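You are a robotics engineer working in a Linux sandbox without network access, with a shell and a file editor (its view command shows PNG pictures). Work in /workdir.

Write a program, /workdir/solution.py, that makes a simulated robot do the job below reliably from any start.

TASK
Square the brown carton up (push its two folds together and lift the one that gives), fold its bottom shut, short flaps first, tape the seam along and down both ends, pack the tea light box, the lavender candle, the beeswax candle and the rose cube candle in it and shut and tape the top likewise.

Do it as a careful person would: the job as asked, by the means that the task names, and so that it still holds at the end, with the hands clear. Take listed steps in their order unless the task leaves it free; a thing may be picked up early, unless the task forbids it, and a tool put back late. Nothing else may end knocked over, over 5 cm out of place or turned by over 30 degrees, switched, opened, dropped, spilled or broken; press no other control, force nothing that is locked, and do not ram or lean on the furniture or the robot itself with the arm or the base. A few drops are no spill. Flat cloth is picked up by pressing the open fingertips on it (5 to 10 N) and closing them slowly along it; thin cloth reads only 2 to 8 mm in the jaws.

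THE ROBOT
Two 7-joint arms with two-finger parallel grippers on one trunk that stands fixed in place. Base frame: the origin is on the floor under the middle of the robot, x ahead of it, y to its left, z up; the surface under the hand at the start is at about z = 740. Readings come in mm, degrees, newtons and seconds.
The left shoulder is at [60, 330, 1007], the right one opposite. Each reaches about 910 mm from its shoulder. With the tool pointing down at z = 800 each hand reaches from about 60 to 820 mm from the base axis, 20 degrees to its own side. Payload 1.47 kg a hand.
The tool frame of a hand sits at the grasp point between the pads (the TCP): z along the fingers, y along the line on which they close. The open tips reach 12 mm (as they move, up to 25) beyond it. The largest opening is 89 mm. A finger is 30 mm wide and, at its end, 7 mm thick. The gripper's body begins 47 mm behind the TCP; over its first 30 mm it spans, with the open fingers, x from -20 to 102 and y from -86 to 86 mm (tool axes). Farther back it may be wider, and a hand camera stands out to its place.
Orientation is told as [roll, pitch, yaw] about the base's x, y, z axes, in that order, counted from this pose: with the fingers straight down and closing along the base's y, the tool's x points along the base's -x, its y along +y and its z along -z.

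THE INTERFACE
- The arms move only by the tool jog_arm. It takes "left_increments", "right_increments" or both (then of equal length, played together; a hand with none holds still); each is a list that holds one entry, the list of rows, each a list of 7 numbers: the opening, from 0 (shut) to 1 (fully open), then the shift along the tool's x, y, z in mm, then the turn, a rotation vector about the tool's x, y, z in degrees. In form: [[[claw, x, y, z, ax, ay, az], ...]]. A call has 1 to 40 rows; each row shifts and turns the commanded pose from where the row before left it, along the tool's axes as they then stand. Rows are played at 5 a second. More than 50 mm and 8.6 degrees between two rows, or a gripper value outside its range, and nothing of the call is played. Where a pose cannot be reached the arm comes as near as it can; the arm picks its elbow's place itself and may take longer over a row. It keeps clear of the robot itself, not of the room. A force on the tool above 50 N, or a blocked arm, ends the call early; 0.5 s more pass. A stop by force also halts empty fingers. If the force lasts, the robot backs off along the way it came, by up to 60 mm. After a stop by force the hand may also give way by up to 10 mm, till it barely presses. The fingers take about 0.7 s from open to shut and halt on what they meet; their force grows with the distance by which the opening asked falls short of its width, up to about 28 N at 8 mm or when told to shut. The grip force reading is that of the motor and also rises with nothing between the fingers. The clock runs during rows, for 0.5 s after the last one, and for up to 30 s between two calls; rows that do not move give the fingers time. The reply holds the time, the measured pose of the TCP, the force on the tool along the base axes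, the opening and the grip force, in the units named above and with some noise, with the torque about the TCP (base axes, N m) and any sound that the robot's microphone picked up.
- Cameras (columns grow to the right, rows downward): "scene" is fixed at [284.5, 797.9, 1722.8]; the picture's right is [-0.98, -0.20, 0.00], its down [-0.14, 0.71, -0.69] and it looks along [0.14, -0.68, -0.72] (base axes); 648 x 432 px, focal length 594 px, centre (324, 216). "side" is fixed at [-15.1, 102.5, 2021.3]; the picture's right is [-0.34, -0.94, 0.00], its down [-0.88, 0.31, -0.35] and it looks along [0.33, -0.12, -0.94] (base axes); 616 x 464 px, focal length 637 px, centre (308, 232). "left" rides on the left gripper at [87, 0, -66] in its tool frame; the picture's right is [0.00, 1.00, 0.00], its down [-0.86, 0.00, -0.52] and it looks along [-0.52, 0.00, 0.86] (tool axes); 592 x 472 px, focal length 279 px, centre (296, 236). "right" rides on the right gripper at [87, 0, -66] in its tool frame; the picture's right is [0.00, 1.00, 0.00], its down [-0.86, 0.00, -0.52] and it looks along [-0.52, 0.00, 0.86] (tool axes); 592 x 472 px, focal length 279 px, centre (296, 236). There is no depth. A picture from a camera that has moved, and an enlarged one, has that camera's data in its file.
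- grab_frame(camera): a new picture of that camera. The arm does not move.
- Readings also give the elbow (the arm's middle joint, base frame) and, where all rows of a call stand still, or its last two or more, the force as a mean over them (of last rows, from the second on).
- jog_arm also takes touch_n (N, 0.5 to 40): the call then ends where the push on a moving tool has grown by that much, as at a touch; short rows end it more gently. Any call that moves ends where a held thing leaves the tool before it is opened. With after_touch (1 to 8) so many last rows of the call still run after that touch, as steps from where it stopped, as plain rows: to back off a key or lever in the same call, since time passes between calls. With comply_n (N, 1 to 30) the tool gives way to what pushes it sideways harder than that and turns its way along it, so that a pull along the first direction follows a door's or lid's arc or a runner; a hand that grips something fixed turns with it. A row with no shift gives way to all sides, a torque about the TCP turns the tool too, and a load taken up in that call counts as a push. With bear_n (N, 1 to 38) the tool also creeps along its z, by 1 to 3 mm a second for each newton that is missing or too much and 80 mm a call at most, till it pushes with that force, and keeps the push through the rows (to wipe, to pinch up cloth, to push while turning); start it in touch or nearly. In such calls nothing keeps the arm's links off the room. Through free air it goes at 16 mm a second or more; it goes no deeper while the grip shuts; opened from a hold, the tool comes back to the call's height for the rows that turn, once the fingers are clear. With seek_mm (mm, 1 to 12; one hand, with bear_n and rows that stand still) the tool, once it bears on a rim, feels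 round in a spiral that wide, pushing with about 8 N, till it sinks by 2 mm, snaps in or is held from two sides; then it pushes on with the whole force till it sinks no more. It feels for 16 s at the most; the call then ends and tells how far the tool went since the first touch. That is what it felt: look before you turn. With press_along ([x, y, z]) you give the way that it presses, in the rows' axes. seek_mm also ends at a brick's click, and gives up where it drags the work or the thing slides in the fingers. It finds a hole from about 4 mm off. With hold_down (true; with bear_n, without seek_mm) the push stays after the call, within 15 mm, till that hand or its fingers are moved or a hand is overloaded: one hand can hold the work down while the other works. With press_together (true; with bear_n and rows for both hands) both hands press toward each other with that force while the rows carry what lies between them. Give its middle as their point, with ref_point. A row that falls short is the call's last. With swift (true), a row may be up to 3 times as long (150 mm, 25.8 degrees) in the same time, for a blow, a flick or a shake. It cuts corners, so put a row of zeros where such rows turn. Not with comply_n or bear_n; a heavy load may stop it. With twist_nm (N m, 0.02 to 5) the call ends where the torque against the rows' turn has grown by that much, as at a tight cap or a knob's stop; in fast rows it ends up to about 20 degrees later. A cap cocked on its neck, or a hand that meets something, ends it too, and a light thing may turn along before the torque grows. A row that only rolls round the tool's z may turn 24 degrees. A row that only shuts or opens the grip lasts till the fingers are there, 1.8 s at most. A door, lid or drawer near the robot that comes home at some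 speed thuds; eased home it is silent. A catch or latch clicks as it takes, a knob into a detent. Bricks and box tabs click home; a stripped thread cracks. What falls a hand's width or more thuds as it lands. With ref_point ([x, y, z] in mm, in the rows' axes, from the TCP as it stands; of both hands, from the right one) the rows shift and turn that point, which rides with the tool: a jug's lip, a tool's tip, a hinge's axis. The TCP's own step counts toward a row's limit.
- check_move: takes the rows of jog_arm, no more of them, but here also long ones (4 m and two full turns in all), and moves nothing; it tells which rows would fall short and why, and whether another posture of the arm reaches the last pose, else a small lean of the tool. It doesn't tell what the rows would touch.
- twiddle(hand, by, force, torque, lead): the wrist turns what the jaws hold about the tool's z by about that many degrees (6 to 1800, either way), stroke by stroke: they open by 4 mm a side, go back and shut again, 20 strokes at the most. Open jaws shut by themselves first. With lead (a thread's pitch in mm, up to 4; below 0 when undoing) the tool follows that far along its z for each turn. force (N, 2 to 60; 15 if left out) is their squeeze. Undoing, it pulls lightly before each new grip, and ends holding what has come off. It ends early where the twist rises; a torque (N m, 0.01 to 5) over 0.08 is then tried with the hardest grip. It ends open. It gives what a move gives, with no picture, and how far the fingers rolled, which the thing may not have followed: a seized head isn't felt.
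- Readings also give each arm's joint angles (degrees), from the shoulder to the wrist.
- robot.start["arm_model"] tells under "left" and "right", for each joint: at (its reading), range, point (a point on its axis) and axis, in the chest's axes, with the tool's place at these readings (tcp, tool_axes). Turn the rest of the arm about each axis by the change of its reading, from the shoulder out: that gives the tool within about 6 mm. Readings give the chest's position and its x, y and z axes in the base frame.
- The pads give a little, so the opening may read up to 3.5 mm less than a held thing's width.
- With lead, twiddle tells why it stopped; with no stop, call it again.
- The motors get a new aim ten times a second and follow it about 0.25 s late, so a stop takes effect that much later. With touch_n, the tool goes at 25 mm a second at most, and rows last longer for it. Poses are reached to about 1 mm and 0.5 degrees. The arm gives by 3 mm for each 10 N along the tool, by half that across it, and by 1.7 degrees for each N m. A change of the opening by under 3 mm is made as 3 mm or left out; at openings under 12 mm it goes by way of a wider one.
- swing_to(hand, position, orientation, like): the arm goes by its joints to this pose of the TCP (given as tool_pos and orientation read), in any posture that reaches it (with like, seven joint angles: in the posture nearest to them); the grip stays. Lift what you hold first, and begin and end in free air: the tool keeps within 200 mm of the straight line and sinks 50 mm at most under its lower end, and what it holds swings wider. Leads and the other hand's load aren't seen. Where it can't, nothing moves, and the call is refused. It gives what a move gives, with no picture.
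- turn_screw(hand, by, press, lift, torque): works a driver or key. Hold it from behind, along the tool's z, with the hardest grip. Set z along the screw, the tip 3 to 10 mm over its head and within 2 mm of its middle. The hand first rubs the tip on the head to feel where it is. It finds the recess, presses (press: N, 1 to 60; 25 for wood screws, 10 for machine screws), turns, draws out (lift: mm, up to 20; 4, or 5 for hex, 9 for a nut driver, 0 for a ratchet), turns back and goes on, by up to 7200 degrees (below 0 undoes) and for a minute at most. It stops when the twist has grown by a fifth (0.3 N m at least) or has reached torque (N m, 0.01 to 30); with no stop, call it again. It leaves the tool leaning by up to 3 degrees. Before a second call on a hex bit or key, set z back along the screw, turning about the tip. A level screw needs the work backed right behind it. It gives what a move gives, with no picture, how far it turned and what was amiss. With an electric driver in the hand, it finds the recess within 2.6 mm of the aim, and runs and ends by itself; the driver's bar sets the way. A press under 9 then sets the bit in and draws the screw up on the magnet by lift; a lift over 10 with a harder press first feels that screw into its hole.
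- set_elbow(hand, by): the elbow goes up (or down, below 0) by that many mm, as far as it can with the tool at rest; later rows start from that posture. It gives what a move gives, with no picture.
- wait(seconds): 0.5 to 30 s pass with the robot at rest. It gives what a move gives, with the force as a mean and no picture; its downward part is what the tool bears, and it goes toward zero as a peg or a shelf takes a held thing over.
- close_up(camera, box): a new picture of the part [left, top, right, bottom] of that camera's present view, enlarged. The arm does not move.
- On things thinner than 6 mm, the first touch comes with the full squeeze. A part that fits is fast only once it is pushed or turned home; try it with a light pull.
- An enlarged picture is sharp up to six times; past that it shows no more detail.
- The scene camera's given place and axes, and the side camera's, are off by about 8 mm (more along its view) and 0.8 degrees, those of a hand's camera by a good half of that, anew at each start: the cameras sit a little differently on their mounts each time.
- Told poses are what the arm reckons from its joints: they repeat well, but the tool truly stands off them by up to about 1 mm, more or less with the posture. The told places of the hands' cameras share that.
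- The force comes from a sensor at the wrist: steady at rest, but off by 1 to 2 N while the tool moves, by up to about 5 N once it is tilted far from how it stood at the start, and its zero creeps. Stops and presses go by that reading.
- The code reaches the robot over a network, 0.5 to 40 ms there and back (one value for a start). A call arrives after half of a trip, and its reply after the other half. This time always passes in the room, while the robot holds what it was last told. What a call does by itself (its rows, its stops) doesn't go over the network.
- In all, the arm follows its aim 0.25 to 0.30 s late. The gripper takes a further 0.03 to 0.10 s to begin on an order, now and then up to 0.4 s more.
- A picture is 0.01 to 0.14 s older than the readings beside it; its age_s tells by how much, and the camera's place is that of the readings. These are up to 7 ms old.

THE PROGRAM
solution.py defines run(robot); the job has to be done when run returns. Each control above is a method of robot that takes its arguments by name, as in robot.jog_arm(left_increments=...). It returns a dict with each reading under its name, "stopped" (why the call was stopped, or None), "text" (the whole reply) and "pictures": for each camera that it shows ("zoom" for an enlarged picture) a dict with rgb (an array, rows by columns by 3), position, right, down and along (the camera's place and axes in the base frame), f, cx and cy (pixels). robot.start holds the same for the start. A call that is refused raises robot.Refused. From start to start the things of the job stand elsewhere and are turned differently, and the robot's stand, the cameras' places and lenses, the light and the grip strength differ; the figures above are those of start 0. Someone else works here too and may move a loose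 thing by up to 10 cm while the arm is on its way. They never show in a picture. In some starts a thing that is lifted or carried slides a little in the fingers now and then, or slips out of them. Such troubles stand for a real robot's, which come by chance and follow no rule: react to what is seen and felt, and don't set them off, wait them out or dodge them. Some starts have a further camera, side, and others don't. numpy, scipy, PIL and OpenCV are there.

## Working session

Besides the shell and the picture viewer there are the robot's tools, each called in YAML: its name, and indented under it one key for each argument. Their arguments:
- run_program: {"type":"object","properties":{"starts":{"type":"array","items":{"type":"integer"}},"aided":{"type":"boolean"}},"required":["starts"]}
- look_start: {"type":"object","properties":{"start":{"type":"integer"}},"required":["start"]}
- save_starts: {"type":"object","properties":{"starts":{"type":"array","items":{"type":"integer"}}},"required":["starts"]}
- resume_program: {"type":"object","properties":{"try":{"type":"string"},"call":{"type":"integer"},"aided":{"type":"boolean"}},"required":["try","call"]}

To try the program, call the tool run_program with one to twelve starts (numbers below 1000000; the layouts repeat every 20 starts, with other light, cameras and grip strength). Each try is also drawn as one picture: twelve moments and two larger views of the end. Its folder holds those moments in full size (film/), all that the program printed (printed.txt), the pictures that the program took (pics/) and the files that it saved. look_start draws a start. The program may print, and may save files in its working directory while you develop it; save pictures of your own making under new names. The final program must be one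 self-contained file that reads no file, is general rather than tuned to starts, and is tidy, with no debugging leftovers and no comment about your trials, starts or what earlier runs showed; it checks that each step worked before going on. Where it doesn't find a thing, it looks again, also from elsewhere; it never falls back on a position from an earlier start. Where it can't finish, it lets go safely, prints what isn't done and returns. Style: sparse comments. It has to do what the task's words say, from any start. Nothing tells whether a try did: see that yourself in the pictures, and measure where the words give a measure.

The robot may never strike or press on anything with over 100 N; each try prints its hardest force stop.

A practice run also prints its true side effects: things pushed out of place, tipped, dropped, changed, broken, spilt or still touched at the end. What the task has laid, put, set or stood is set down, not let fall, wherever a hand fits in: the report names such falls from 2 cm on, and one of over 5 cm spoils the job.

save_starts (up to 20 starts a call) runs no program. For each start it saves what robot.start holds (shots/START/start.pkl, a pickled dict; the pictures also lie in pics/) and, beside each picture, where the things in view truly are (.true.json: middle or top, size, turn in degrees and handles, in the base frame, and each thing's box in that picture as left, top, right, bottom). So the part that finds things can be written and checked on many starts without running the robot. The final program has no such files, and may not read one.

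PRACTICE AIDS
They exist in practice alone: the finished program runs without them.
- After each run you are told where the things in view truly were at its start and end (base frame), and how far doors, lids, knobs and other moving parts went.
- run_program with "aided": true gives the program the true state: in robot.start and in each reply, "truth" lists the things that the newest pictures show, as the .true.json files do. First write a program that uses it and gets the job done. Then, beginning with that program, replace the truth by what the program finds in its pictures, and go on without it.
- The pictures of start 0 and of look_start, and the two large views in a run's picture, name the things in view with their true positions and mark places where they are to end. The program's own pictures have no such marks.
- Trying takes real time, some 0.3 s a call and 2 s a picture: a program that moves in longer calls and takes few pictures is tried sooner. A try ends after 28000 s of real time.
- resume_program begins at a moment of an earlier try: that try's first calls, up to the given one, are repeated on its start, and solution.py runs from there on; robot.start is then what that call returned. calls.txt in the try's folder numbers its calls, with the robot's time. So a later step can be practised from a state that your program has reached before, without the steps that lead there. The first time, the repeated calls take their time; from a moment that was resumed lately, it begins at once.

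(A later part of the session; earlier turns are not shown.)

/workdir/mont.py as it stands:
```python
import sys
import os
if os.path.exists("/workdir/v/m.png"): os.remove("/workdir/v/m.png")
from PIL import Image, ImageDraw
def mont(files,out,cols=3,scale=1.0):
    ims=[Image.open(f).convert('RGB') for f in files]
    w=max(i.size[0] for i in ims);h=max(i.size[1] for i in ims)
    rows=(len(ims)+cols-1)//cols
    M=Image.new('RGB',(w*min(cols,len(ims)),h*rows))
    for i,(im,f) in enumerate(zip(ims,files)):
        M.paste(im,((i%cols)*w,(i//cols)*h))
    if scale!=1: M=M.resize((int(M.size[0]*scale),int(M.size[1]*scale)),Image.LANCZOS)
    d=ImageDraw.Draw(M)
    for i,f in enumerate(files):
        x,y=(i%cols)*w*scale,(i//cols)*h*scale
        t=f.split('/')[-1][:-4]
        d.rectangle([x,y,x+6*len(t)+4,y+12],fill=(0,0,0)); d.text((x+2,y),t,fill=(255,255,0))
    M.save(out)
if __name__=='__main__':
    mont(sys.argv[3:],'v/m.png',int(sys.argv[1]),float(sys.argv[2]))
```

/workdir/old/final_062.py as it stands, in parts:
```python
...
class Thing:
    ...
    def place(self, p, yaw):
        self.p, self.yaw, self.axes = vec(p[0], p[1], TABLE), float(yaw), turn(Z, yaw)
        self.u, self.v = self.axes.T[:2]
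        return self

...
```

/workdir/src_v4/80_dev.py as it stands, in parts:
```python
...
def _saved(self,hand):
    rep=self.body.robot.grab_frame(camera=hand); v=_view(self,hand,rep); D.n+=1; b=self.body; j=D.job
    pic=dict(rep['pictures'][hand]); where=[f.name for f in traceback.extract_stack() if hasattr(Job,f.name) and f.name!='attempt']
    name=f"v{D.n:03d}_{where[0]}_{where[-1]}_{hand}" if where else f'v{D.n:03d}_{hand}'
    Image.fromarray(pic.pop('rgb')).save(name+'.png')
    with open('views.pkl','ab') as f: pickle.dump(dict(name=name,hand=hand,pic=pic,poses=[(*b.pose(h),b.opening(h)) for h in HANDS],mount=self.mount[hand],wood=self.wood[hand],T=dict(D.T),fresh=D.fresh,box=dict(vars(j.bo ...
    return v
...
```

View /workdir/runs/062_start2007/film.png

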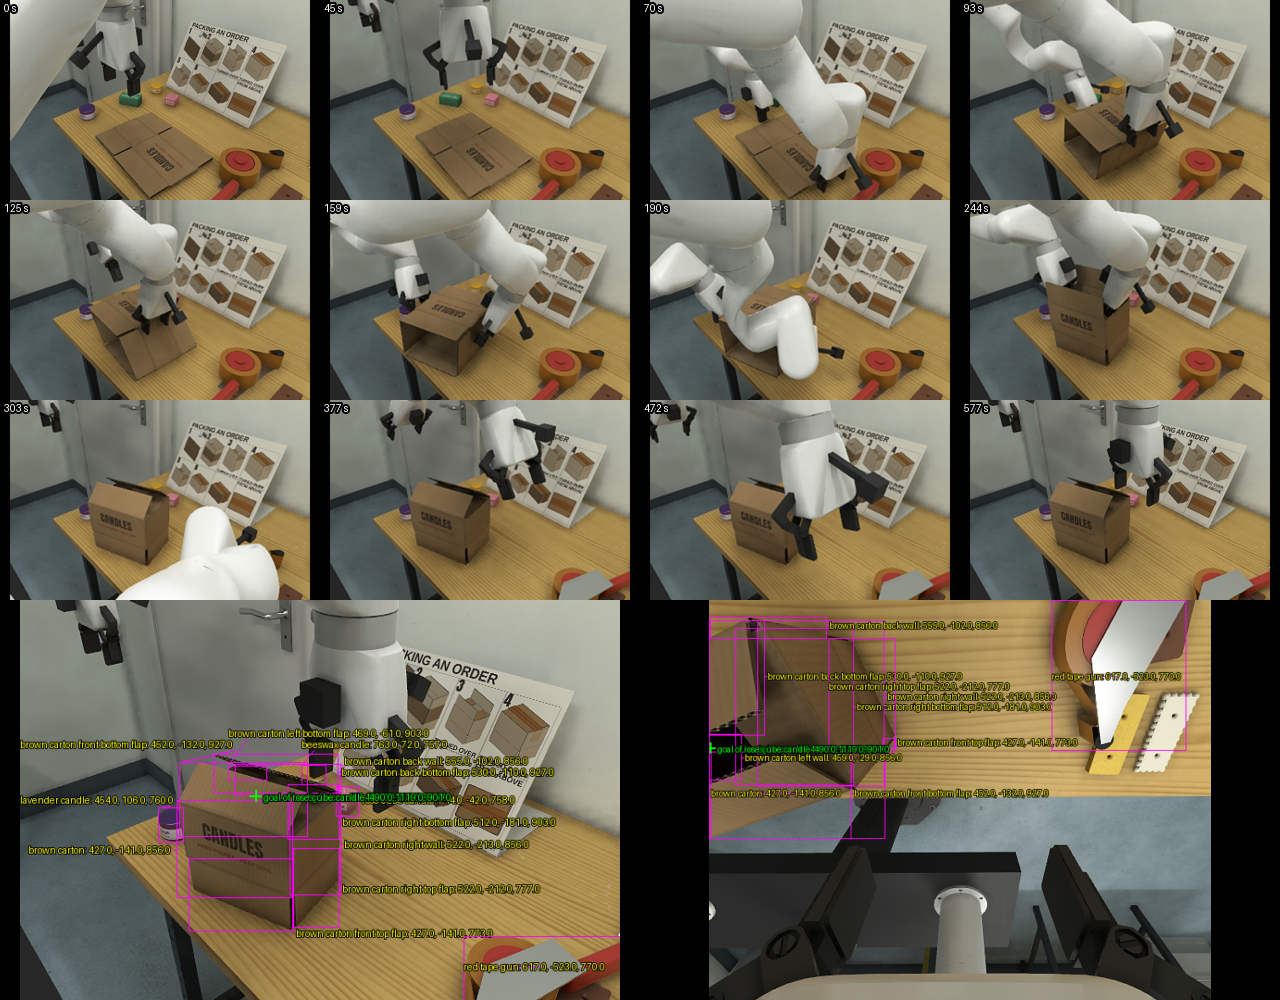

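```bash
cd /workdir && sed -n 122,178p runs/062_start2007/calls.txt | sed 's/ s / /;s/jog_arm/jog/;s/grab_frame/pic/' | tr '\n' '|'; echo; cd runs/062_start2007/pics && python3 /workdir/mont.py 3 0.8 163_right.png 180_right.png 182_left.png 213_right.png 220_right.png 229_right.png 2>/dev/null; cd /workdir; P=runs/062_start2007/pics; python3 mont.py 3 0.8 $P/163_right.png $P/180_right.png $P/182_left.png $P/213_right.png $P/220_right.png $P/229_right.png; grep -h "slipped" runs/0{5,6}*/printed.txt runs/05*/log.txt 2>/dev/null | sort | uniq -c; grep -l "gun has slipped" runs/*/printed.txt runs/*/log.txt; sed -n 236,341p src/10_core.py
```

```text
122 271.8 jog|123 275.8 jog|124 284.3 wait|125 287.2 jog|126 289.6 jog|127 289.6 pic|128 289.7 pic|129 295.1 jog|130 297.3 swing_to|131 298.3 wait|132 300.8 jog|133 300.9 pic|134 302.3 jog|135 303.3 wait|136 305.7 jog|137 307.6 jog|138 309.5 jog|139 312.9 jog|140 314.6 swing_to|141 315.6 wait|142 317.2 swing_to|143 318.2 wait|144 319.8 swing_to|145 320.9 wait|146 322.4 swing_to|147 323.4 wait|148 323.4 pic|149 327.5 jog|150 327.5 pic|151 328.6 jog|152 329.6 wait|153 334.8 jog|154 336.1 jog|155 338.0 jog|156 339.4 jog|157 340.5 jog|158 342.2 jog|159 343.3 wait|160 344.6 jog|161 345.7 jog|162 347.4 jog|163 349.0 jog|164 352.7 jog|165 354.2 swing_to|166 355.2 wait|167 356.8 swing_to|168 357.8 wait|169 359.4 swing_to|170 360.4 wait|171 362.0 swing_to|172 363.0 wait|173 365.0 jog|174 367.1 swing_to|175 368.2 wait|176 369.5 jog|177 372.5 jog|178 372.5 pic|
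      4 Trouble: the beeswax has slipped out of the fingers
      4 Trouble: the gun has slipped out of the fingers
      3 Trouble: the lavender has slipped out of the fingers
      5 Trouble: the tea has slipped out of the fingers
runs/060_start1011/printed.txt
runs/062_start2007/printed.txt
runs/058_start76/log.txt
    def pose(self, hand):
        R = Rotation.from_euler("xyz", self.last[hand + "_orientation"], degrees=True).as_matrix()
        return np.array(self.last[hand + "_tool_pos"]), R @ DOWN

    def force(self, hand):
        return np.array(self.last[hand + "_wrist_force"]) - self.zero[hand]

    def opening(self, hand):
        return self.last[hand + "_opening"]

    def grips(self, hand, width):
        return self.opening(hand) > width - 2.5 and self.last[hand + "_gripper_force"] > 1.5

    def joints(self, hand):
        return np.array(self.last[hand + "_joint angles"])

    def take(self, reply):
        self.last = reply
        self.heard += re.findall(r"\w+", reply.get("heard") or "")

    def wait(self, seconds=0.5):
        self.take(self.robot.wait(seconds=seconds))

    def tare(self, *hands):
        """With these hands in free air: zero their force readings and take up their poses."""
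        self.wait()
        for hand in hands:
            self.zero[hand] = np.array(self.last[hand + "_wrist_force"])
            self.aim[hand] = self.pose(hand)

    def unloaded(self, hand):
        p, R = self.pose(hand)
        return p - vec(0.5, 0.7, 0.4) * self.force(hand), R

    def path(self, hand):
        return Path(hand, *self.aim[hand], self.grip[hand])

    def play(self, *paths, **options):
        """Play paths together; returns why they were cut short, or None."""
        total = max(len(path.rows) for path in paths)
        for path in paths:
            path.rest(total - len(path.rows))
        self.played = 0
        while self.played < total:
            increments = {}
            for path in paths:
                (p0, R0), rows = self.aim[path.hand], []
                for p, R, grip in path.rows[self.played:self.played + 40]:
                    rows.append([float(v) for v in (grip, *(R0.T @ (p - p0)), *rotvec(R0.T @ R))])
                    p0, R0, self.grip[path.hand] = p, R, grip
                self.aim[path.hand] = p0, R0
                increments[path.hand + "_increments"] = [rows]
            self.take(self.robot.jog_arm(**increments, **options))
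            stopped = self.last["stopped"]
            row = re.search(r"row (\d+)", stopped or "")
            self.played += int(row.group(1)) if row else len(rows)
            if not stopped and any(self.astray(path.hand) for path in paths):
                self.wait()
                if any(self.astray(path.hand) for path in paths):
                    stopped = "fell short"
                    note(f"SHORT {[(h, self.aim[h][0], self.unloaded(h)[0] - self.aim[h][0], rotvec(self.aim[h][1].T @ self.pose(h)[1]), self.joints(h), self.force(h)) for h in HANDS if self.astray(h)]} {self.played}/{total}".replace("array", ""))
            if stopped:
                self.wait()
                self.aim = {hand: self.unloaded(hand) for hand in HANDS}
                return stopped
        return None

    def astray(self, hand):
        (p, R), (p0, R0) = self.unloaded(hand), self.aim[hand]
        load = np.linalg.norm(self.force(hand))
        return np.linalg.norm(p - p0) > 6 + 0.5 * load or np.linalg.norm(rotvec(R0.T @ R)) > 4 + 0.2 * load

    def swing(self, hand, p, R, postures):
        """Go by the joints to a pose, in the first of these postures that the robot accepts."""
        angles = Rotation.from_matrix(R @ DOWN).as_euler("xyz", degrees=True)
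        for like in postures[:8]:
            if np.abs(like - self.joints(hand)).max() < 3:
                return
            try:
                self.take(self.robot.swing_to(hand=hand, position=[float(v) for v in p],
                                              orientation=angles.tolist(), like=like.tolist()))
            except self.robot.Refused:
                continue
            self.tare(hand)
            return
        raise Trouble(f"the {hand} arm cannot change its posture")

    def glide(self, hand, posture):
        """Go straight through joint space, in short swings."""
        start = self.joints(hand)
        for q in np.linspace(start, posture, int(np.abs(posture - start).max() / 45) + 2)[1:]:
            p, R = self.chain[hand].forward(q[None])[:2]
            self.swing(hand, p[0], R[0], [q])

    def ease(self, path):
        """How much play the arm can have along a path from home, and the postures to begin in, best first."""
        now = self.joints(path.hand)
        Q = np.vstack([now, self.at_home[path.hand]])
        play = self.chain[path.hand].rehearse(Q.copy(), path.rows)
        order = np.argsort(np.abs(Q - now).max(1) / 40 + np.abs(Q[:, [0, 2, 4]]).max(1) / 20 - np.minimum(play, 20))
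        return play[order[0]], Q[order]

    def at_ease(self, path):
        now = self.joints(path.hand)
        return abs(now[2]) < 45 and self.chain[path.hand].rehearse(now[None], path.rows)[0] > 18
```

View /workdir/v/m.png

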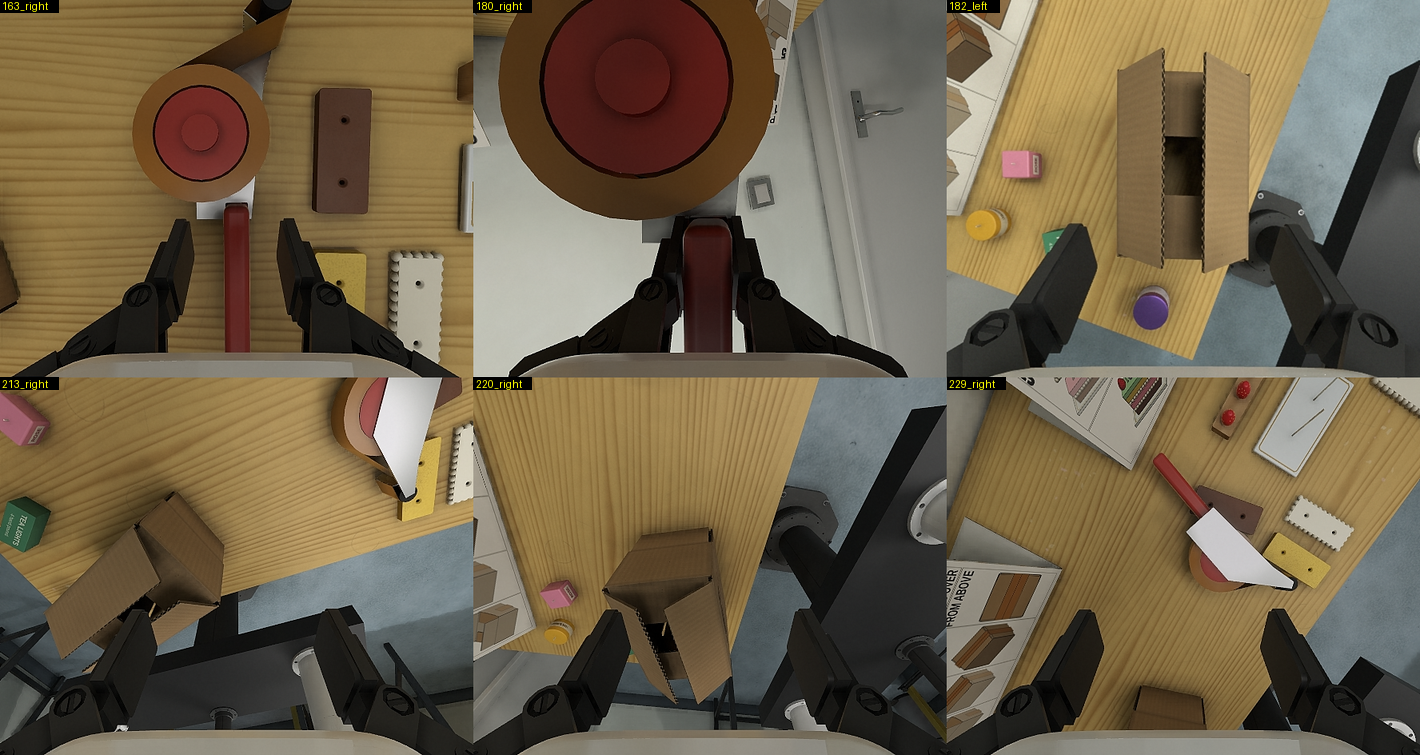

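```bash
cd /workdir
rm -rf src_v5; cp -r src src_v5; sed -n 1,290p src/25_eyes.py
```

```text
# ---------------------------------------------------------------- seeing

# Redness, yellowness and lightness from log RGB. Light thrown back by the wood leaves the first unchanged.
TONES = np.array([(1, -1.35, 0.35), (0, 1, -1), (0.3, 0.5, 0.2)], np.float32).T
# Ranges of redness and yellowness, counted from the table's.
COLOURS = {"wood": (-0.04, 0.036, -0.14, 0.3), "carton": (0.038, 0.2, -0.36, 1.2), "roll": (0.05, 1.5, -0.75, 1.5),
           "gun": (0.52, 1.5, -0.75, 0.4), "tea": (-1.2, -0.2, -0.6, 0.3), "rose": (0.3, 0.72, -0.85, -0.25),
           "lavender": (0.25, 0.9, -1.6, -0.85), "beeswax": (-0.3, 0.0, 0.27, 1.3), "pale beeswax": (-0.3, 0.08, 0.06, 1.3)}
CELL = 5.0
GRID = np.stack(np.meshgrid(np.arange(100, 1050, CELL), np.arange(-750, 550, CELL), TABLE, indexing="ij"), -1)[:, :, 0]


def blur(image, sigma):
    return cv2.GaussianBlur(image.astype(np.float32), (0, 0), sigma)


class View:
    """A picture from a hand's camera."""

    def __init__(self, hand, picture, balls):
        self.hand, self.f = hand, picture["f"]
        self.centre = vec(picture["cx"], picture["cy"]) - 0.5
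        self.told = np.array(picture["position"]), np.column_stack([picture[k] for k in ("right", "down", "along")])
        self.tone = np.log(blur(picture["rgb"], 0.8) + 4) @ TONES
        self.correct(np.zeros(6), np.zeros(2))
        rows, columns = self.tone.shape[:2]
        rays = self.rays(np.stack(np.meshgrid(np.arange(2, columns, 4), np.arange(2, rows, 4)), -1))
        offsets, radii = balls[0] - self.eye, balls[1] + 6
        far = np.linalg.norm(offsets, axis=1) > radii + 12
        hidden = (rays @ offsets[far].T > np.sqrt((offsets[far] ** 2).sum(1) - radii[far] ** 2)).any(2)
        self.clear = cv2.resize(1 - hidden.astype(np.float32), (columns, rows))
        gx, gy = (cv2.Sobel(self.tone * np.float32([4, 1.5, 1]), -1, *d, scale=1 / 8) for d in ((1, 0), (0, 1)))
        xx, xy, yy = ((a * b).sum(2) for a, b in ((gx, gx), (gx, gy), (gy, gy)))
        self.edges = np.dstack([xx - yy, 2 * xy]) * (self.clear / (xx + yy + 0.06 ** 2) ** 0.8)[..., None]

    def correct(self, mount, wood):
        p, axes = self.told
        self.eye, self.axes, self.wood = p + axes @ mount[:3], axes @ from_rotvec(mount[3:]), wood

    def rays(self, pixels):
        rays = (pixels - self.centre) / self.f @ self.axes.T[:2] + self.axes[:, 2]
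        return rays / np.linalg.norm(rays, axis=-1, keepdims=True)

    def hits(self, pixels, height):
        rays = self.rays(pixels)
        return self.eye + rays * (TABLE + height - self.eye[2]) / rays[:, 2:]

    def project(self, points):
        local = (points - self.eye) @ self.axes
        return self.centre + self.f * local[..., :2] / np.maximum(local[..., 2:], 1)

    def sample(self, image, points):
        return cv2.remap(image, self.project(points).astype(np.float32), None, cv2.INTER_LINEAR)

    def mask(self, colour):
        red, yellow = np.moveaxis(blur(self.tone[..., :2], 1.0) - self.wood, 2, 0)
        a, b, c, d = COLOURS[colour]
        return (a < red) & (red < b) & (c < yellow) & (yellow < d)

    def shows(self, colour):
        """+1 where the picture has this colour, -1 where it has another, 0 where a hand is in the way."""
        return np.where(self.mask(colour), self.clear, -self.clear)


def shared_features(views):
    """For pairs of pictures: the pixels of the features that both show, and which of them lie on bare wood."""
    plane = np.stack(np.meshgrid(np.arange(150, 850, 1.0), np.arange(-600, 350, 1.0), TABLE + 5), -1)[:, :, 0]
    finder, features = cv2.SIFT_create(1500, contrastThreshold=0.01), []
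    for view in views:
        light = view.sample(view.tone[..., 2].copy(), plane)
        valid = cv2.erode((view.sample(view.clear, plane) > 0.99).astype(np.uint8), np.ones((15, 15)))
        keys, codes = finder.detectAndCompute(np.clip(128 + 150 * (light - blur(light, 12)), 0, 255).astype(np.uint8), valid)
        if len(keys) > 10:
            places = plane[0, 0] + np.array([(*key.pt, 0) for key in keys])
            features.append((view, places, codes, view.sample(blur(view.mask("wood"), 4), places[None])[0] > 0.9))
    for (a, places_a, codes_a, wood_a), (b, places_b, codes_b, wood_b) in itertools.combinations(features, 2):
        unlike = cdist(codes_a, codes_b) + 1e3 * (cdist(places_a, places_b) > 45)
        best, two = unlike.argmin(1), np.partition(unlike, 1, axis=1)
        good = (two[:, 0] < 0.7 * two[:, 1]) & (two[:, 0] < 250)
        yield a, a.project(places_a[good]), b, b.project(places_b[best[good]]), wood_a[good] & wood_b[best[good]]


def camera_mounts(views):
    """How the cameras truly sit on their hands: so that shared features meet, those of the wood at the table's height."""
    pairs = []
    for a, pixels_a, b, pixels_b, wood in shared_features(views):
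        parallax = b.hits(pixels_b, 0) - b.hits(pixels_b, 1) - a.hits(pixels_a, 0) + a.hits(pixels_a, 1)
        length = np.linalg.norm(parallax, axis=1, keepdims=True)
        across, along = np.cross(parallax, Z) / length, parallax / length / np.hypot(1, length * np.where(wood, 1, 30)[:, None])
        pairs.append((a, pixels_a, b, pixels_b, np.where(wood, 0, 9)[:, None], np.array([across, along])))

    def misses(x):
        for view in views:
            view.correct(x.reshape(2, 6)[HANDS.index(view.hand)], view.wood)
        gaps = [(ways * (a.hits(pixels_a, z) - b.hits(pixels_b, z))).sum(2).ravel() for a, pixels_a, b, pixels_b, z, ways in pairs]
        return np.concatenate(gaps + [x / spread])

    x, spread = np.zeros(12), np.repeat([6, 0.6, 6, 0.6], 3)
    for scale in (5, 2, 0.7):
        x = least_squares(misses, x, loss="cauchy", f_scale=scale, x_scale=spread).x
    note(f"mount {x} {(np.abs(misses(x)) < 1).sum()}")
    return dict(zip(HANDS, x.reshape(2, 6)))


def patch_clues(thing, views):
    """Per view: points in and around the thing's outline, their weights and the picture to weigh."""
    solids, clues = thing.coloured(), []
    inner, outer = (np.vstack([solid.scatter(count // len(solids), margin) for solid in solids])
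                    for count, margin in ((160, 0), (500, 16)))
    for view in views:
        eye = thing.local(view.eye)
        beside = outer[~np.any([solid.blocks(eye, eye + 3 * (outer - eye)) for solid in solids], 0)]
        weights = np.r_[np.full(len(inner), 0.5 / len(inner)), np.full(len(beside), -0.5 / max(len(beside), 1))]
        clues.append((view, np.vstack([inner, beside]), weights, blur(view.shows(thing.colour), 2)))
    return clues


def edge_clues(thing, views, sigma, only=slice(None)):
    """Per view: points on the thing's visible edges, their directions and the picture's edges."""
    solids, points, ways, clues = thing.solids(), [], [], []
    for a, b in (edge for solid in solids[only] for edge in solid.edges):
        count = int(np.linalg.norm(b - a) / 6)
        points += [a + (b - a) * (k + 0.5) / count for k in range(count)]
        ways += [unit(b - a)] * count
    points, ways = np.array(points), np.array(ways)
    for view in views:
        eye = thing.local(view.eye)
        seen = ~np.any([solid.blocks(eye, points) for solid in solids], 0)
        here, ahead = (view.project(thing.p + q[seen] @ thing.axes.T) for q in (points, points + ways))
        dx, dy = (ahead - here).T
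        weights = np.c_[dy * dy - dx * dx, -2 * dx * dy] / (dx * dx + dy * dy + 1e-3)[:, None]
        if seen.any():
            clues.append((view, points[seen], weights, blur(view.edges, sigma)))
    return clues


def search(thing, clues, reach, step, sweep, angle):
    """Move the thing to where the clues agree best; returns how well they do."""
    shifts = np.arange(-reach, reach + step / 2, step)
    shifts = np.stack(np.meshgrid(shifts, shifts, 0), -1).reshape(-1, 1, 3) + thing.p
    yaws = thing.yaw + (np.arange(-sweep, sweep + angle / 2, angle) if thing.period else np.zeros(1))
    scores = np.zeros((len(yaws), len(shifts)))
    for view, points, weights, image in clues:
        for k, yaw in enumerate(yaws):
            scores[k] += view.sample(image, shifts + points @ turn(Z, yaw).T).reshape(len(shifts), -1) @ weights.ravel()
    k, i = np.unravel_index(scores.argmax(), scores.shape)
    thing.place(shifts[i, 0], yaws[k])
    return scores.max()


def likeness(thing, views):
    """From 0 to 1: how far the thing's colour fills its outline and ends there."""
    hits, seen = np.zeros((2, 2))
    for view, points, weights, image in patch_clues(thing, views):
        points = (thing.p + points @ thing.axes.T)[None]
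        sides = np.array([weights > 0, weights < 0]) * weights
        hits += sides @ view.sample(image, points)[0]
        seen += np.abs(sides) @ view.sample(view.clear, points)[0]
    return np.mean(hits / np.maximum(seen, 0.35))


def vacated(thing, views):
    """Whether a picture shows bare wood where the thing should be."""
    return likeness(thing, views) < 0.3 and any(
        view.sample(view.shows("wood"), (thing.p + points[weights > 0] @ thing.axes.T)[None]).mean() > 0.3
        for view, points, weights, _ in patch_clues(thing, views))


def displaced(thing, view):
    """Whether the edges in a picture that shows only a part of the thing put it elsewhere."""
    clues = edge_clues(thing, [view], 2.5)
    near, far = (search(thing.but(), clues, reach, 4, 3, 3) for reach in (8, 100))
    return far > 1.2 * near


def fit(thing, views, reach, sweep):
    """Fit the thing's pose to the pictures, first by colour, then by edges; returns its likeness."""
    if reach > 20:
        search(thing, patch_clues(thing, views), reach, 8, min(sweep, thing.period / 2), 6)
    search(thing, patch_clues(thing, views), 12, 3, 6, 2)
    search(thing, edge_clues(thing, views, 1.5), 6, 1.5, 8 if thing.name in GOODS else 3, 1)
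    search(thing, edge_clues(thing, views, 0.6), 1.6, 0.4, 1, 0.25)
    return likeness(thing, views)


def sighting(thing, views):
    """The thing as these pictures show it near where it was, and its likeness. Wax looks pale against the light."""
    tries = [thing.but(colour=colour) for colour in COLOURS if colour.endswith(thing.name)]
    scores = [fit(found, views, 24, 12) - 0.2 * (found.colour != thing.name) for found in tries]
    return tries[np.argmax(scores)], max(scores)


def plan_view(views, colour, height):
    """For each cell of the table: how many views show this colour there, and how many show the cell."""
    cells = GRID + Z * height
    seen = sum(view.sample(view.clear, cells) for view in views)
    return (sum(view.sample(view.shows(colour), cells) for view in views) + seen) / 2, seen


def discover(thing, views):
    """Search the whole table for a thing; returns its likeness at the best place."""
    core = max(thing.bulk(), key=lambda solid: solid.half.prod())
    votes, seen = plan_view(views, thing.name, core.middle[2] + 0.8 * core.half[2])
    heat = blur(votes / (seen + 0.5), 0.6 * core.half[:2].min() / CELL)
    peaks = np.argwhere((heat == ndimage.maximum_filter(heat, 15)) & (heat > max(0.15, 0.5 * heat.max())))
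    tries = [thing.but()]
    for peak in sorted(map(tuple, peaks), key=lambda peak: -heat[peak])[:4]:
        near, reach = best_views(views, GRID[peak]), 48 if thing.name == "carton" else 24
        starts = [thing.but(p=GRID[peak] - turn(Z, yaw) @ core.middle, yaw=yaw)
                  for yaw in np.arange(-165, -165 + max(thing.period, 1), 30)]
        tries += sorted(starts, key=lambda start: -search(start, patch_clues(start, near), reach, 8, 12, 6))[:2]
    scores = [fit(found, best_views(views, found.at(*core.middle[:2])), 24, 12) for found in tries]
    found = tries[np.argmax(scores)]
    thing.place(found.p, found.yaw)
    return max(scores)


def best_views(views, p):
    around = p + np.array([[level(a) * r for a in range(0, 360, 45) for r in (15, 50)]])
    return sorted(views, key=lambda view: -view.sample(view.clear, around).mean() ** 2 / np.linalg.norm(view.eye - p))[:4]


def wood_tone(views):
    """The commonest warm tone in these pictures."""
    tones = np.vstack([view.tone[::3, ::3, :2][view.clear[::3, ::3] > 0.9] for view in views])
    counts, reds, yellows = np.histogram2d(*tones.T, bins=(60, 40), range=((-0.3, 0.3), (0.25, 1.05)))
    counts = blur(counts, 1.2)
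    peaks = np.argwhere((counts == ndimage.maximum_filter(counts, 7)) & (counts > 0.2 * counts.max()))
    i, k = peaks[peaks[:, 1].argmax()]
    return np.median(tones[(np.abs(tones - (reds[i], yellows[k])) < (0.04, 0.1)).all(1)], 0)


def agreement(thing, clues):
    """How strong the pictures' edges are, on average, along the thing's."""
    total = sum((view.sample(image, (thing.p + points @ thing.axes.T)[None])[0] * weights).sum()
                for view, points, weights, image in clues)
    return total / (10 + sum(len(clue[1]) for clue in clues))


def measure_shear(box, views):
    tries = [box.but(shear=shear) for shear in box.shear + np.arange(-24, 25, 3.0) if shear > 0]
    best = max(tries, key=lambda other: search(other, edge_clues(other, views, 1.5), 10, 2, 1, 1))
    box.place(best.p, best.yaw).shear = best.shear


def measure_flaps(box, views, which, low, high):
    """Find the angles of these upper flaps; returns them."""
    end = box.upper_end()
    for k in which:
        panel = k + (4 if end == "bottom" else 8)
        angles = getattr(box, end)
        tries = [box.but(**{end: (*angles[:k], angle, *angles[k + 1:])}) for angle in range(low, high, 2)]
        best = max(tries, key=lambda other: agreement(other, edge_clues(other, views, 1.0, slice(panel, panel + 1))))
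        setattr(box, end, getattr(best, end))
    return [getattr(box, end)[k] for k in which]


def bare_seam(box, views):
    """How many millimetres of the upper seam and of its two ends show no tape."""
    top, across = box.rim() + CARD / 2, (-42, -13, 13, 42)
    places = [(u, top) for u in range(-90, 91, 6)] + [(u, top - d) for u in (-LONG - CARD, LONG + CARD) for d in range(10, 41, 6)]
    points = np.array([[box.at(u, v, z) for v in across] for u, z in places])
    contrast = np.zeros(len(points))
    for view in views:
        tones = view.sample(view.tone, points)[..., 1]
        eye, middles = box.local(view.eye), box.local(points[:, 1])
        seen = ~np.any([solid.blocks(eye, middles) for solid in box.solids()], 0) & (view.sample(view.clear, points).min(1) > 0.5)
        contrast = np.maximum(contrast, seen * (tones[:, 1:3].min(1) - tones[:, ::3].mean(1)))
    note(f"seam {np.sort(contrast * 100).astype(int)[[0, 1, 2, 3, 8, 20]]}")
    return 6 * int((contrast < 0.12).sum())


def gun_grip(view, p, R, guess):
    """The hand's pose in the axes of the gun that it holds, from the rims of the hub and of the roll."""
    rays, radii = [], []
    for colour, radius in (("gun", 36.3), ("roll", 54.0)):
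        mask = cv2.morphologyEx(view.mask(colour).astype(np.uint8), cv2.MORPH_OPEN, np.ones((5, 5)))
        rims = cv2.findContours(mask, cv2.RETR_EXTERNAL, cv2.CHAIN_APPROX_NONE)[0]
        if not rims or max(map(cv2.contourArea, rims)) < 0.2 * view.f ** 2:
            raise Trouble("the tape gun is not seen in the hand")
        rim = max(rims, key=cv2.contourArea)
        hull = cv2.convexHull(rim)
        rays += [view.rays(pixel) for pixel in rim[::4, 0].astype(float)
                 if pixel.min() > 3 and (colour == "roll" or cv2.pointPolygonTest(hull, pixel, True) < 2.5)]
        radii += [radius] * (len(rays) - len(radii))
    eye, rays, radii = (view.eye - p) @ R, np.array(rays) @ R, np.array(radii)

    def grip(x):
```

```bash
cd /workdir && cat src/80_dev.py && cat vis.py && sed -n 1,200p src/10_core.py | grep -v '^$' | sed -n 12,165p
```

```text
# ---------------------------------------------------------------- DEV
import pickle,builtins,time,zlib,base64,traceback
from PIL import Image
np.set_printoptions(precision=1, suppress=True, linewidth=260)
class D: T={}; fresh=set(); calls=0; t=0.0; job=None; n=0; said={}; t0=time.time()
def print(*a,**k):
    with open('log.txt','a') as f: builtins.print(*a,file=f,**k)
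def note(text,show=True):
    if show: print(f'{D.t:4.0f}',text)
NAMES={'tea':'tea light box','lavender':'lavender candle','beeswax':'beeswax candle','rose':'rose cube candle','gun':'red tape gun','carton':'brown carton'}
class Spy:
    def __init__(s,robot):
        s.r=robot; s.Refused=robot.Refused; s.start=dict(robot.start); s.start.setdefault('arm_model',MODEL); s.see(s.start)
    def see(s,rep):
        D.t=rep.get('time',D.t)
        if 'truth' not in rep: return
        new={t['name']:t for t in rep['truth']}
        for k,n in NAMES.items():
            if n in new and n in D.T and D.job:
                d=np.linalg.norm(vec(*new[n]['centre'])-D.T[n]['centre']); j=D.job
                if d>14 and not (j.held and j.taken.name==k) and not (k=='carton' and any(f.name in('handle','square') for f in traceback.extract_stack()) and not any(f.name=='gather' for f in traceback.extract_stack())):
                    r=rep if 'time' in rep else j.body.last
                    note(f"!!JUMP {k} {d:.0f} {D.T[n]['centre']}->{new[n]['centre']} yaw {D.T[n]['yaw']}->{new[n]['yaw']} fresh={n in D.fresh} call {D.calls} dist {[(int(np.linalg.norm(vec(*q[h+'_tool_pos'])-D.T[n]['centre']))) for q in (j.body.last,r) for h in HANDS]} {[f.name for f in traceback.extract_stack()][-9:-4]}")
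        D.T.update(new); D.fresh=set(new)
    def __getattr__(s,name):
        def call(**k):
            D.calls+=1; rep=getattr(s.r,name)(**k); s.see(rep); st=rep.get('stopped')
            for l in rep['text'].splitlines():
                if 'out of reach' in l: note('REACH '+l[:170])
            if 'time' in rep:
                with open('jogs.pkl','ab') as f: pickle.dump((D.calls,name,k,{a:b for a,b in rep.items() if a not in('pictures','text')},[f.name for f in traceback.extract_stack() if hasattr(Job,f.name)]),f)
            if st and 'as was asked' not in st: note(f'STOP {name} {st[:120]}','left the tool' not in st or D.job.held)
            h=set(re.findall(r'\w+',rep.get('heard') or ''))-{'rip','snap'}
            if h: note(f'HEARD {h}')
            return rep
        return call
def true_thing(x):
    t=D.T.get(NAMES[x.name])
    if not t: return None
    y=x.but(p=t['centre'],yaw=t['yaw'])
    if x.name=='gun': y.place(y.at(-93.3,-16.8),y.yaw)
    if x.name=='carton':
        y.place(y.p,x.yaw+x.twist(y)); y.place(y.p-y.axes@x.solids()[0].middle,y.yaw)
    return y
def error(x):
    y=true_thing(x)
    if y is None: return f'at {x.p[:2].round()} {x.yaw:.0f}'
    return f"err {(x.p-y.p)[:2]} {y.twist(x):.1f}"+('' if NAMES[x.name] in D.fresh else ' stale')+(f" tilt {D.T[NAMES[x.name]]['tilt']}" if x.name!='carton' and D.T[NAMES[x.name]]['tilt']>2 else '')
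def state(flaps=False):
    s=''
    if 'brown carton' in D.T:
        c=D.T['brown carton']; s+=f"C{[int(v) for v in c['centre']]} y{c['yaw']:.0f} t{c['tilt']} "
    for n,v in sorted(D.T.items()):
        if n.startswith('brown carton ') and 'now' in v and n in D.fresh:
            w=n.split()[2:]
            if (w[1]==D.job.box.upper_end() and flaps) or (w[1]=='wall' and (not flaps or abs(v['now']-90)>2)): s+=w[0][0].upper()+w[1][0]+f"={v['now']:.0f} "
    return s
def gun_true(j):
    if 'red tape gun' not in D.fresh: return ''
    g=D.T['red tape gun']; p,R=j.body.pose('right'); at,A=j.gun_grip; G=R@A.T
    return f"resid {G.T@(vec(*g['centre'])-p)+at-(93.3,16.8,29)} {[G.T@(vec(*h)-p)+at-(0,0,29) for h in g.get('handles',[])]}"
_view=Eyes.view
def _saved(self,hand):
    rep=self.body.robot.grab_frame(camera=hand); v=_view(self,hand,rep); D.n+=1; b=self.body; j=D.job
    pic=dict(rep['pictures'][hand]); where=[f.name for f in traceback.extract_stack() if hasattr(Job,f.name) and f.name!='attempt']
    name=f"v{D.n:03d}_{where[0]}_{where[-1]}_{hand}" if where else f'v{D.n:03d}_{hand}'
    Image.fromarray(pic.pop('rgb')).save(name+'.png')
    with open('views.pkl','ab') as f: pickle.dump(dict(name=name,hand=hand,pic=pic,poses=[(*b.pose(h),b.opening(h)) for h in HANDS],mount=self.mount[hand],wood=self.wood[hand],T=dict(D.T),fresh=D.fresh,box=dict(vars(j.box)),t=D.t),f)
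    return v
Eyes.view=_saved
def freeze(j,k):
    st=dict(k=k,box=vars(j.box),loose={n:vars(t) for n,t in j.loose.items()},station=vars(j.station),gun_place=vars(j.gun_place),
            maps={n:m.astype(np.int16) for n,m in j.table.maps.items()},mount=j.eyes.mount,wood=j.eyes.wood,calls=D.calls,ends=j.ends,packed=j.packed,bed=vars(j.bed))
    pickle.dump(st,open(f'state{k}.pkl','wb'))
def thaw(j,st):
    vars(j.box).update(st['box']); j.station=j.box.but(**st['station']); j.gun_place=j.loose['gun'].but(**st['gun_place'])
    j.loose={n:j.loose[n].but(**v) for n,v in st['loose'].items()}; j.table=Table.__new__(Table); j.table.maps=st['maps']
    j.eyes.mount,j.eyes.wood=st['mount'],st['wood']; D.calls=st['calls']; j.ends=st.get('ends',1); j.packed=st.get('packed',[-70*j.ends,64*j.ends,0,0][:5-len(j.loose)]); j.bed=j.box.but(**st['bed']); return st['k']
def run(robot):
    j=D.job=Job(Spy(robot)); first=thaw(j,pickle.loads(zlib.decompress(base64.b64decode(STATE)))) if STATE else 0
    try:
        if not STATE:
            j.take_stock(); freeze(j,0); note(f'station {j.station.p[:2]} box {j.box.p[:2]} {j.box.yaw:.0f}')
        for k,(name,step) in list(enumerate(j.steps()))[first:LAST+1]:
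            fresh=j.looked is j.body.last; j.body.wait()
            if fresh: j.looked=j.body.last
            freeze(j,k); note(f'#### {k} {name} (call {D.calls}, real {time.time()-D.t0:.0f})')
            if not j.attempt(step):
                j.give_up(); note(f'GAVE UP {name}'); builtins.print('GAVE UP',name); break
        else: j.park(*HANDS)
    except Exception as e:
        note(f'CRASH {e!r} {[(f.name,f.lineno) for f in traceback.extract_tb(e.__traceback__)]}'); builtins.print('CRASH')
    j.body.wait(); note(f'END {state(True)} real {time.time()-D.t0:.0f} cpu {time.process_time():.0f}')
import glob,pickle,sys,time,os
os.environ.setdefault('OMP_NUM_THREADS','1')
from PIL import Image
_s=''.join(open(f).read() for f in sorted(glob.glob('/workdir/src/[1-4]*.py'))); open('/tmp/vis_src.py','w').write(_s); exec(compile(_s,'/tmp/vis_src.py','exec'))
np.set_printoptions(precision=1,suppress=True,linewidth=200)
def note(t,f=1): pass
NAMES={'tea':'tea light box','lavender':'lavender candle','beeswax':'beeswax candle','rose':'rose cube candle','gun':'red tape gun','carton':'brown carton'}
def true(T,n,box=None):
    t=T[NAMES[n]]; x=Thing(n,t['centre'],t['yaw'])
    if n=='gun': x.place(x.at(-93.3,-16.8),x.yaw)
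    if n=='carton':
        box=box or Carton(x.p,x.yaw); x=box.but().adopt(x); x.place(x.p-x.axes@x.solids()[0].middle,x.yaw)
    return x
def load(run,pat=''):
    V=[]
    with open(glob.glob(f'/workdir/runs/{run}/views.pkl')[0],'rb') as f:
        while True:
            try: d=pickle.load(f)
            except EOFError: break
            if not re.search(pat,d['name']): continue
            rgb=np.array(Image.open(f"/workdir/runs/{run}/{d['name']}.png"))
            v=View(d['hand'],dict(d['pic'],rgb=rgb),[np.concatenate(p) for p in zip(*[hand_balls(*q) for q in d['poses']])]); v.correct(d['mount'],d['wood'])
            v.rgb,v.d,v.T,v.name=rgb,d,d['T'],d['name']; v.box=Carton((0,0),0).but(**d['box']); V.append(v)
    return V
def draw(view,things,size=None,scale=3):
    im=cv2.resize(view.rgb,None,fx=scale,fy=scale,interpolation=cv2.INTER_CUBIC); A=[]
    for t in things:
        for _,P,_,_ in edge_clues(t,[view],1):
            uv=(view.project(t.p+P@t.axes.T)+.5)*scale; A.append(uv)
            for q in uv: cv2.circle(im,(int(q[0]),int(q[1])),max(1,scale//3),(0,255,255),-1)
    if size:
        A=np.vstack(A); c=(A.max(0)+A.min(0))/2; r=int(np.ptp(A,axis=0).max()*1.25)
        im=cv2.resize(cv2.getRectSubPix(im,(r,r),(float(c[0]),float(c[1]))),(size,size),interpolation=cv2.INTER_AREA)
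    return im
def sheet(ims,cols,scale=1):
    ims=[cv2.resize(i,ims[0].shape[1::-1]) for i in ims]; ims=ims+[ims[0]*0]*(-len(ims)%cols)
    im=np.vstack([np.hstack(ims[i:i+cols]) for i in range(0,len(ims),cols)])
    Image.fromarray(cv2.resize(im,None,fx=scale,fy=scale,interpolation=cv2.INTER_AREA)).save('/workdir/v/m.png')
import json
def raw(run,a,b,mount=None,wood=None):
    """views from the pictures of a final run"""
    V=[]; C=np.array([(0,1,0),(-.857,0,-.515),(-.515,0,.857)]).T
    for f in sorted(glob.glob(f'/workdir/runs/{run}/pics/*.png')):
        n,h=os.path.basename(f)[:-4].split('_')
        if not a<=int(n)<=b or h not in HANDS: continue
        j=json.load(open(f[:-4]+'.json')); rgb=np.array(Image.open(f).convert('RGB'))
        A=np.column_stack([j[k] for k in('right','down','along')]); R=A@C.T; p=vec(*j['position'])-R@vec(87,0,-66)
        v=View(h,dict(j,rgb=rgb),hand_balls(p,R,89)); v.rgb,v.name,v.pose=rgb,n,(p,R)
        if mount: v.correct(mount[h],wood[h])
        V.append(v)
    return V
X, Y, Z = np.eye(3)
DOWN = np.diag([-1.0, 1.0, -1.0])
HANDS = ("left", "right")
SIDE = {"left": 1.0, "right": -1.0}
OTHER = {"left": "right", "right": "left"}
SHOULDER = {hand: np.array([60, 330 * SIDE[hand], 1007]) for hand in HANDS}
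SPAN = 89.0
TABLE = 740.0
HOME = {hand: (np.array([470, 330 * SIDE[hand], TABLE + 290]), np.diag([1.0, -1.0, -1.0])) for hand in HANDS}
class Trouble(Exception):
    """A step did not work out."""
class OutOfReach(Trouble):
    pass
class Slipped(Trouble):
    pass
# ---------------------------------------------------------------- geometry
def vec(*values):
    return np.array(values, float)
def unit(v):
    return np.asarray(v, float) / np.linalg.norm(v)
def sin(degrees):
    return np.sin(np.radians(degrees))
def cos(degrees):
    return np.cos(np.radians(degrees))
def heading(v):
    return float(np.degrees(np.arctan2(v[1], v[0])))
def wrap(degrees, period=360.0):
    return (degrees + period / 2) % period - period / 2
def turn(axis, degrees):
    x, y, z = unit(axis)
    k = np.array([[0, -z, y], [z, 0, -x], [-y, x, 0]])
    return np.eye(3) + sin(degrees) * k + (1 - cos(degrees)) * k @ k
def rotvec(R):
    return Rotation.from_matrix(R).as_rotvec(degrees=True)
def from_rotvec(v):
    return Rotation.from_rotvec(v, degrees=True).as_matrix()
def tool_axes(z, x):
    z = unit(z)
    x = unit(x - z * (z @ x))
    return np.column_stack([x, np.cross(z, x), z])
def leaning(x, toward, tilt):
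    """Tool axes of a hand that points down, its wrist leaning toward a level direction."""
    return tool_axes(-Z * cos(tilt) - toward * sin(tilt), x)
def level(degrees):
    return vec(cos(degrees), sin(degrees), 0)
def tip(opening):
    """How far the fingertips reach beyond the TCP."""
    return np.sqrt(55 ** 2 - (opening / 2 - 9) ** 2) - 30
def against(point, normal, R, opening):
    """Pose and opening that set the fingertips on a surface."""
    stand_off = 15 * abs(normal @ R[:, 0]) + (opening / 2 + 7) * abs(normal @ R[:, 1])
    return point + normal * stand_off - R[:, 2] * tip(opening), R, opening
def reach(hand, points):
    """Level distance from the hand's shoulder."""
    return np.linalg.norm((points - SHOULDER[hand])[..., :2], axis=-1)
def lean_and_yaw(R):
    axis = np.cross(-Z, R[:, 2])
    lean = axis * np.degrees(np.arctan2(np.linalg.norm(axis), -R[2, 2])) / max(np.linalg.norm(axis), 1e-9)
    return lean, heading(from_rotvec(-lean) @ R[:, 0])
class Chain:
    """Kinematics of one arm, for many postures at once."""
    def __init__(self, model, chest):
        self.at = np.array(model["at"])
        self.low, self.high = np.array(model["range"], float).T
        self.low[3] = 25.0
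        self.points = np.array(model["point"]) + chest
        self.axes = np.array([unit(a) for a in model["axis"]])
        self.skews = [np.cross(np.eye(3), axis) for axis in self.axes]
        self.tcp = np.array(model["tcp"]) + chest
        self.tool = Rotation.from_matrix(np.array(model["tool_axes"]).T).as_matrix()
    def forward(self, Q):
        R, t = np.tile(np.eye(3), (len(Q), 1, 1)), np.zeros((len(Q), 3))
        points, axes = [], []
        for point, axis, k, angle in zip(self.points, self.axes, self.skews, (Q - self.at).T[..., None, None]):
            points.append(R @ point + t)
            axes.append(R @ axis)
            R = R @ (np.eye(3) + sin(angle) * k + (1 - cos(angle)) * (k @ k))
            t = points[-1] - R @ point
        return R @ self.tcp + t, R @ self.tool, np.stack(points, 1), np.stack(axes, 1)
    def solve(self, p, R, Q, steps):
        """The postures nearest to Q that reach the pose, and how much play each of them has."""
        for _ in range(steps):
            here, turned, points, axes = self.forward(Q)
            error = np.c_[(p - here) / 300, Rotation.from_matrix(R @ turned.transpose(0, 2, 1)).as_rotvec()]
            J = np.concatenate([np.cross(axes, here[:, None] - points) / 300, axes], 2)
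            metric = J.transpose(0, 2, 1) @ J + 1e-4 * np.eye(6)
            step = np.degrees(J @ np.linalg.solve(metric, error[..., None]))[..., 0]
            Q = np.clip(Q + step * 25 / np.maximum(np.abs(step).max(1, keepdims=True), 25), self.low, self.high)
        shoulder, elbow, wrist = points[:, 1], points[:, 3], points[:, 5]
        play = np.c_[Q - self.low, self.high - Q, (np.linalg.norm(wrist - shoulder, axis=1) - 222) / 2,
                     (elbow[:, 2] - shoulder[:, 2] + 30) / 4, (wrist[:, 2] - TABLE - 100) / 2, 0.6 * np.abs(Q[:, 5]),
                     200 * np.sqrt(np.linalg.eigvalsh(metric)[:, 0]) - 20].min(1)
        return Q, np.where(np.linalg.norm(error, axis=1) < 5e-3, play, -50.0)
    def postures(self, p, R):
        seeds = np.random.default_rng(0).uniform(self.low, self.high, (240, 7)) * vec(0.6, 0.5, 0.4, 1, 0.8, 0.5, 0.7)
        Q, play = self.solve(p, R, seeds, 35)
        return Q[(play > 10) & (np.abs(Q[:, 2]) < 95) & (Q[:, 5] > 0)]
    def rehearse(self, Q, rows):
        """The least play along these rows, from each posture."""
        least = np.full(len(Q), 30.0)
        for p, R, _ in rows:
            live = np.flatnonzero(least > -20)
            if len(live):
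                after, play = self.solve(p, R, Q[live], 3)
                least[live] = np.min([least[live], play, 60 - 2 * np.abs(after - Q[live]).max(1)], 0)
                Q[live] = after
        return least
# ---------------------------------------------------------------- motion
class Path:
    """Rows for one hand, as absolute poses and openings."""
    def __init__(self, hand, p, R, grip):
        self.hand, self.p, self.R, self.grip = hand, p, R, grip
        self.rows = []
    def row(self, p=None, R=None, opening=None):
        self.p = self.p if p is None else np.array(p, float)
        self.R = self.R if R is None else R
        self.grip = self.grip if opening is None else float(np.clip(opening / SPAN, 0, 1))
        self.rows.append((self.p, self.R, self.grip))
        return self
    def count(self, p, R, speed):
        angle = np.linalg.norm(rotvec(self.R.T @ R))
        return int(max(1, np.ceil(5 * np.linalg.norm(p - self.p) / speed), np.ceil(angle / 8)))
    def to(self, p=None, R=None, opening=None, speed=200.0, rows=None):
        p0, R0 = self.p, self.R
        p = p0 if p is None else np.array(p, float)
        R = R0 if R is None else R
        n = max(rows or 1, self.count(p, R, speed))
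        v = rotvec(R0.T @ R)
        for f in np.arange(1, n + 1) / n:
            self.row(p0 + f * (p - p0), R0 @ from_rotvec(f * v), opening)
        return self
    def by(self, shift, **options):
        return self.to(self.p + shift, **options)
```

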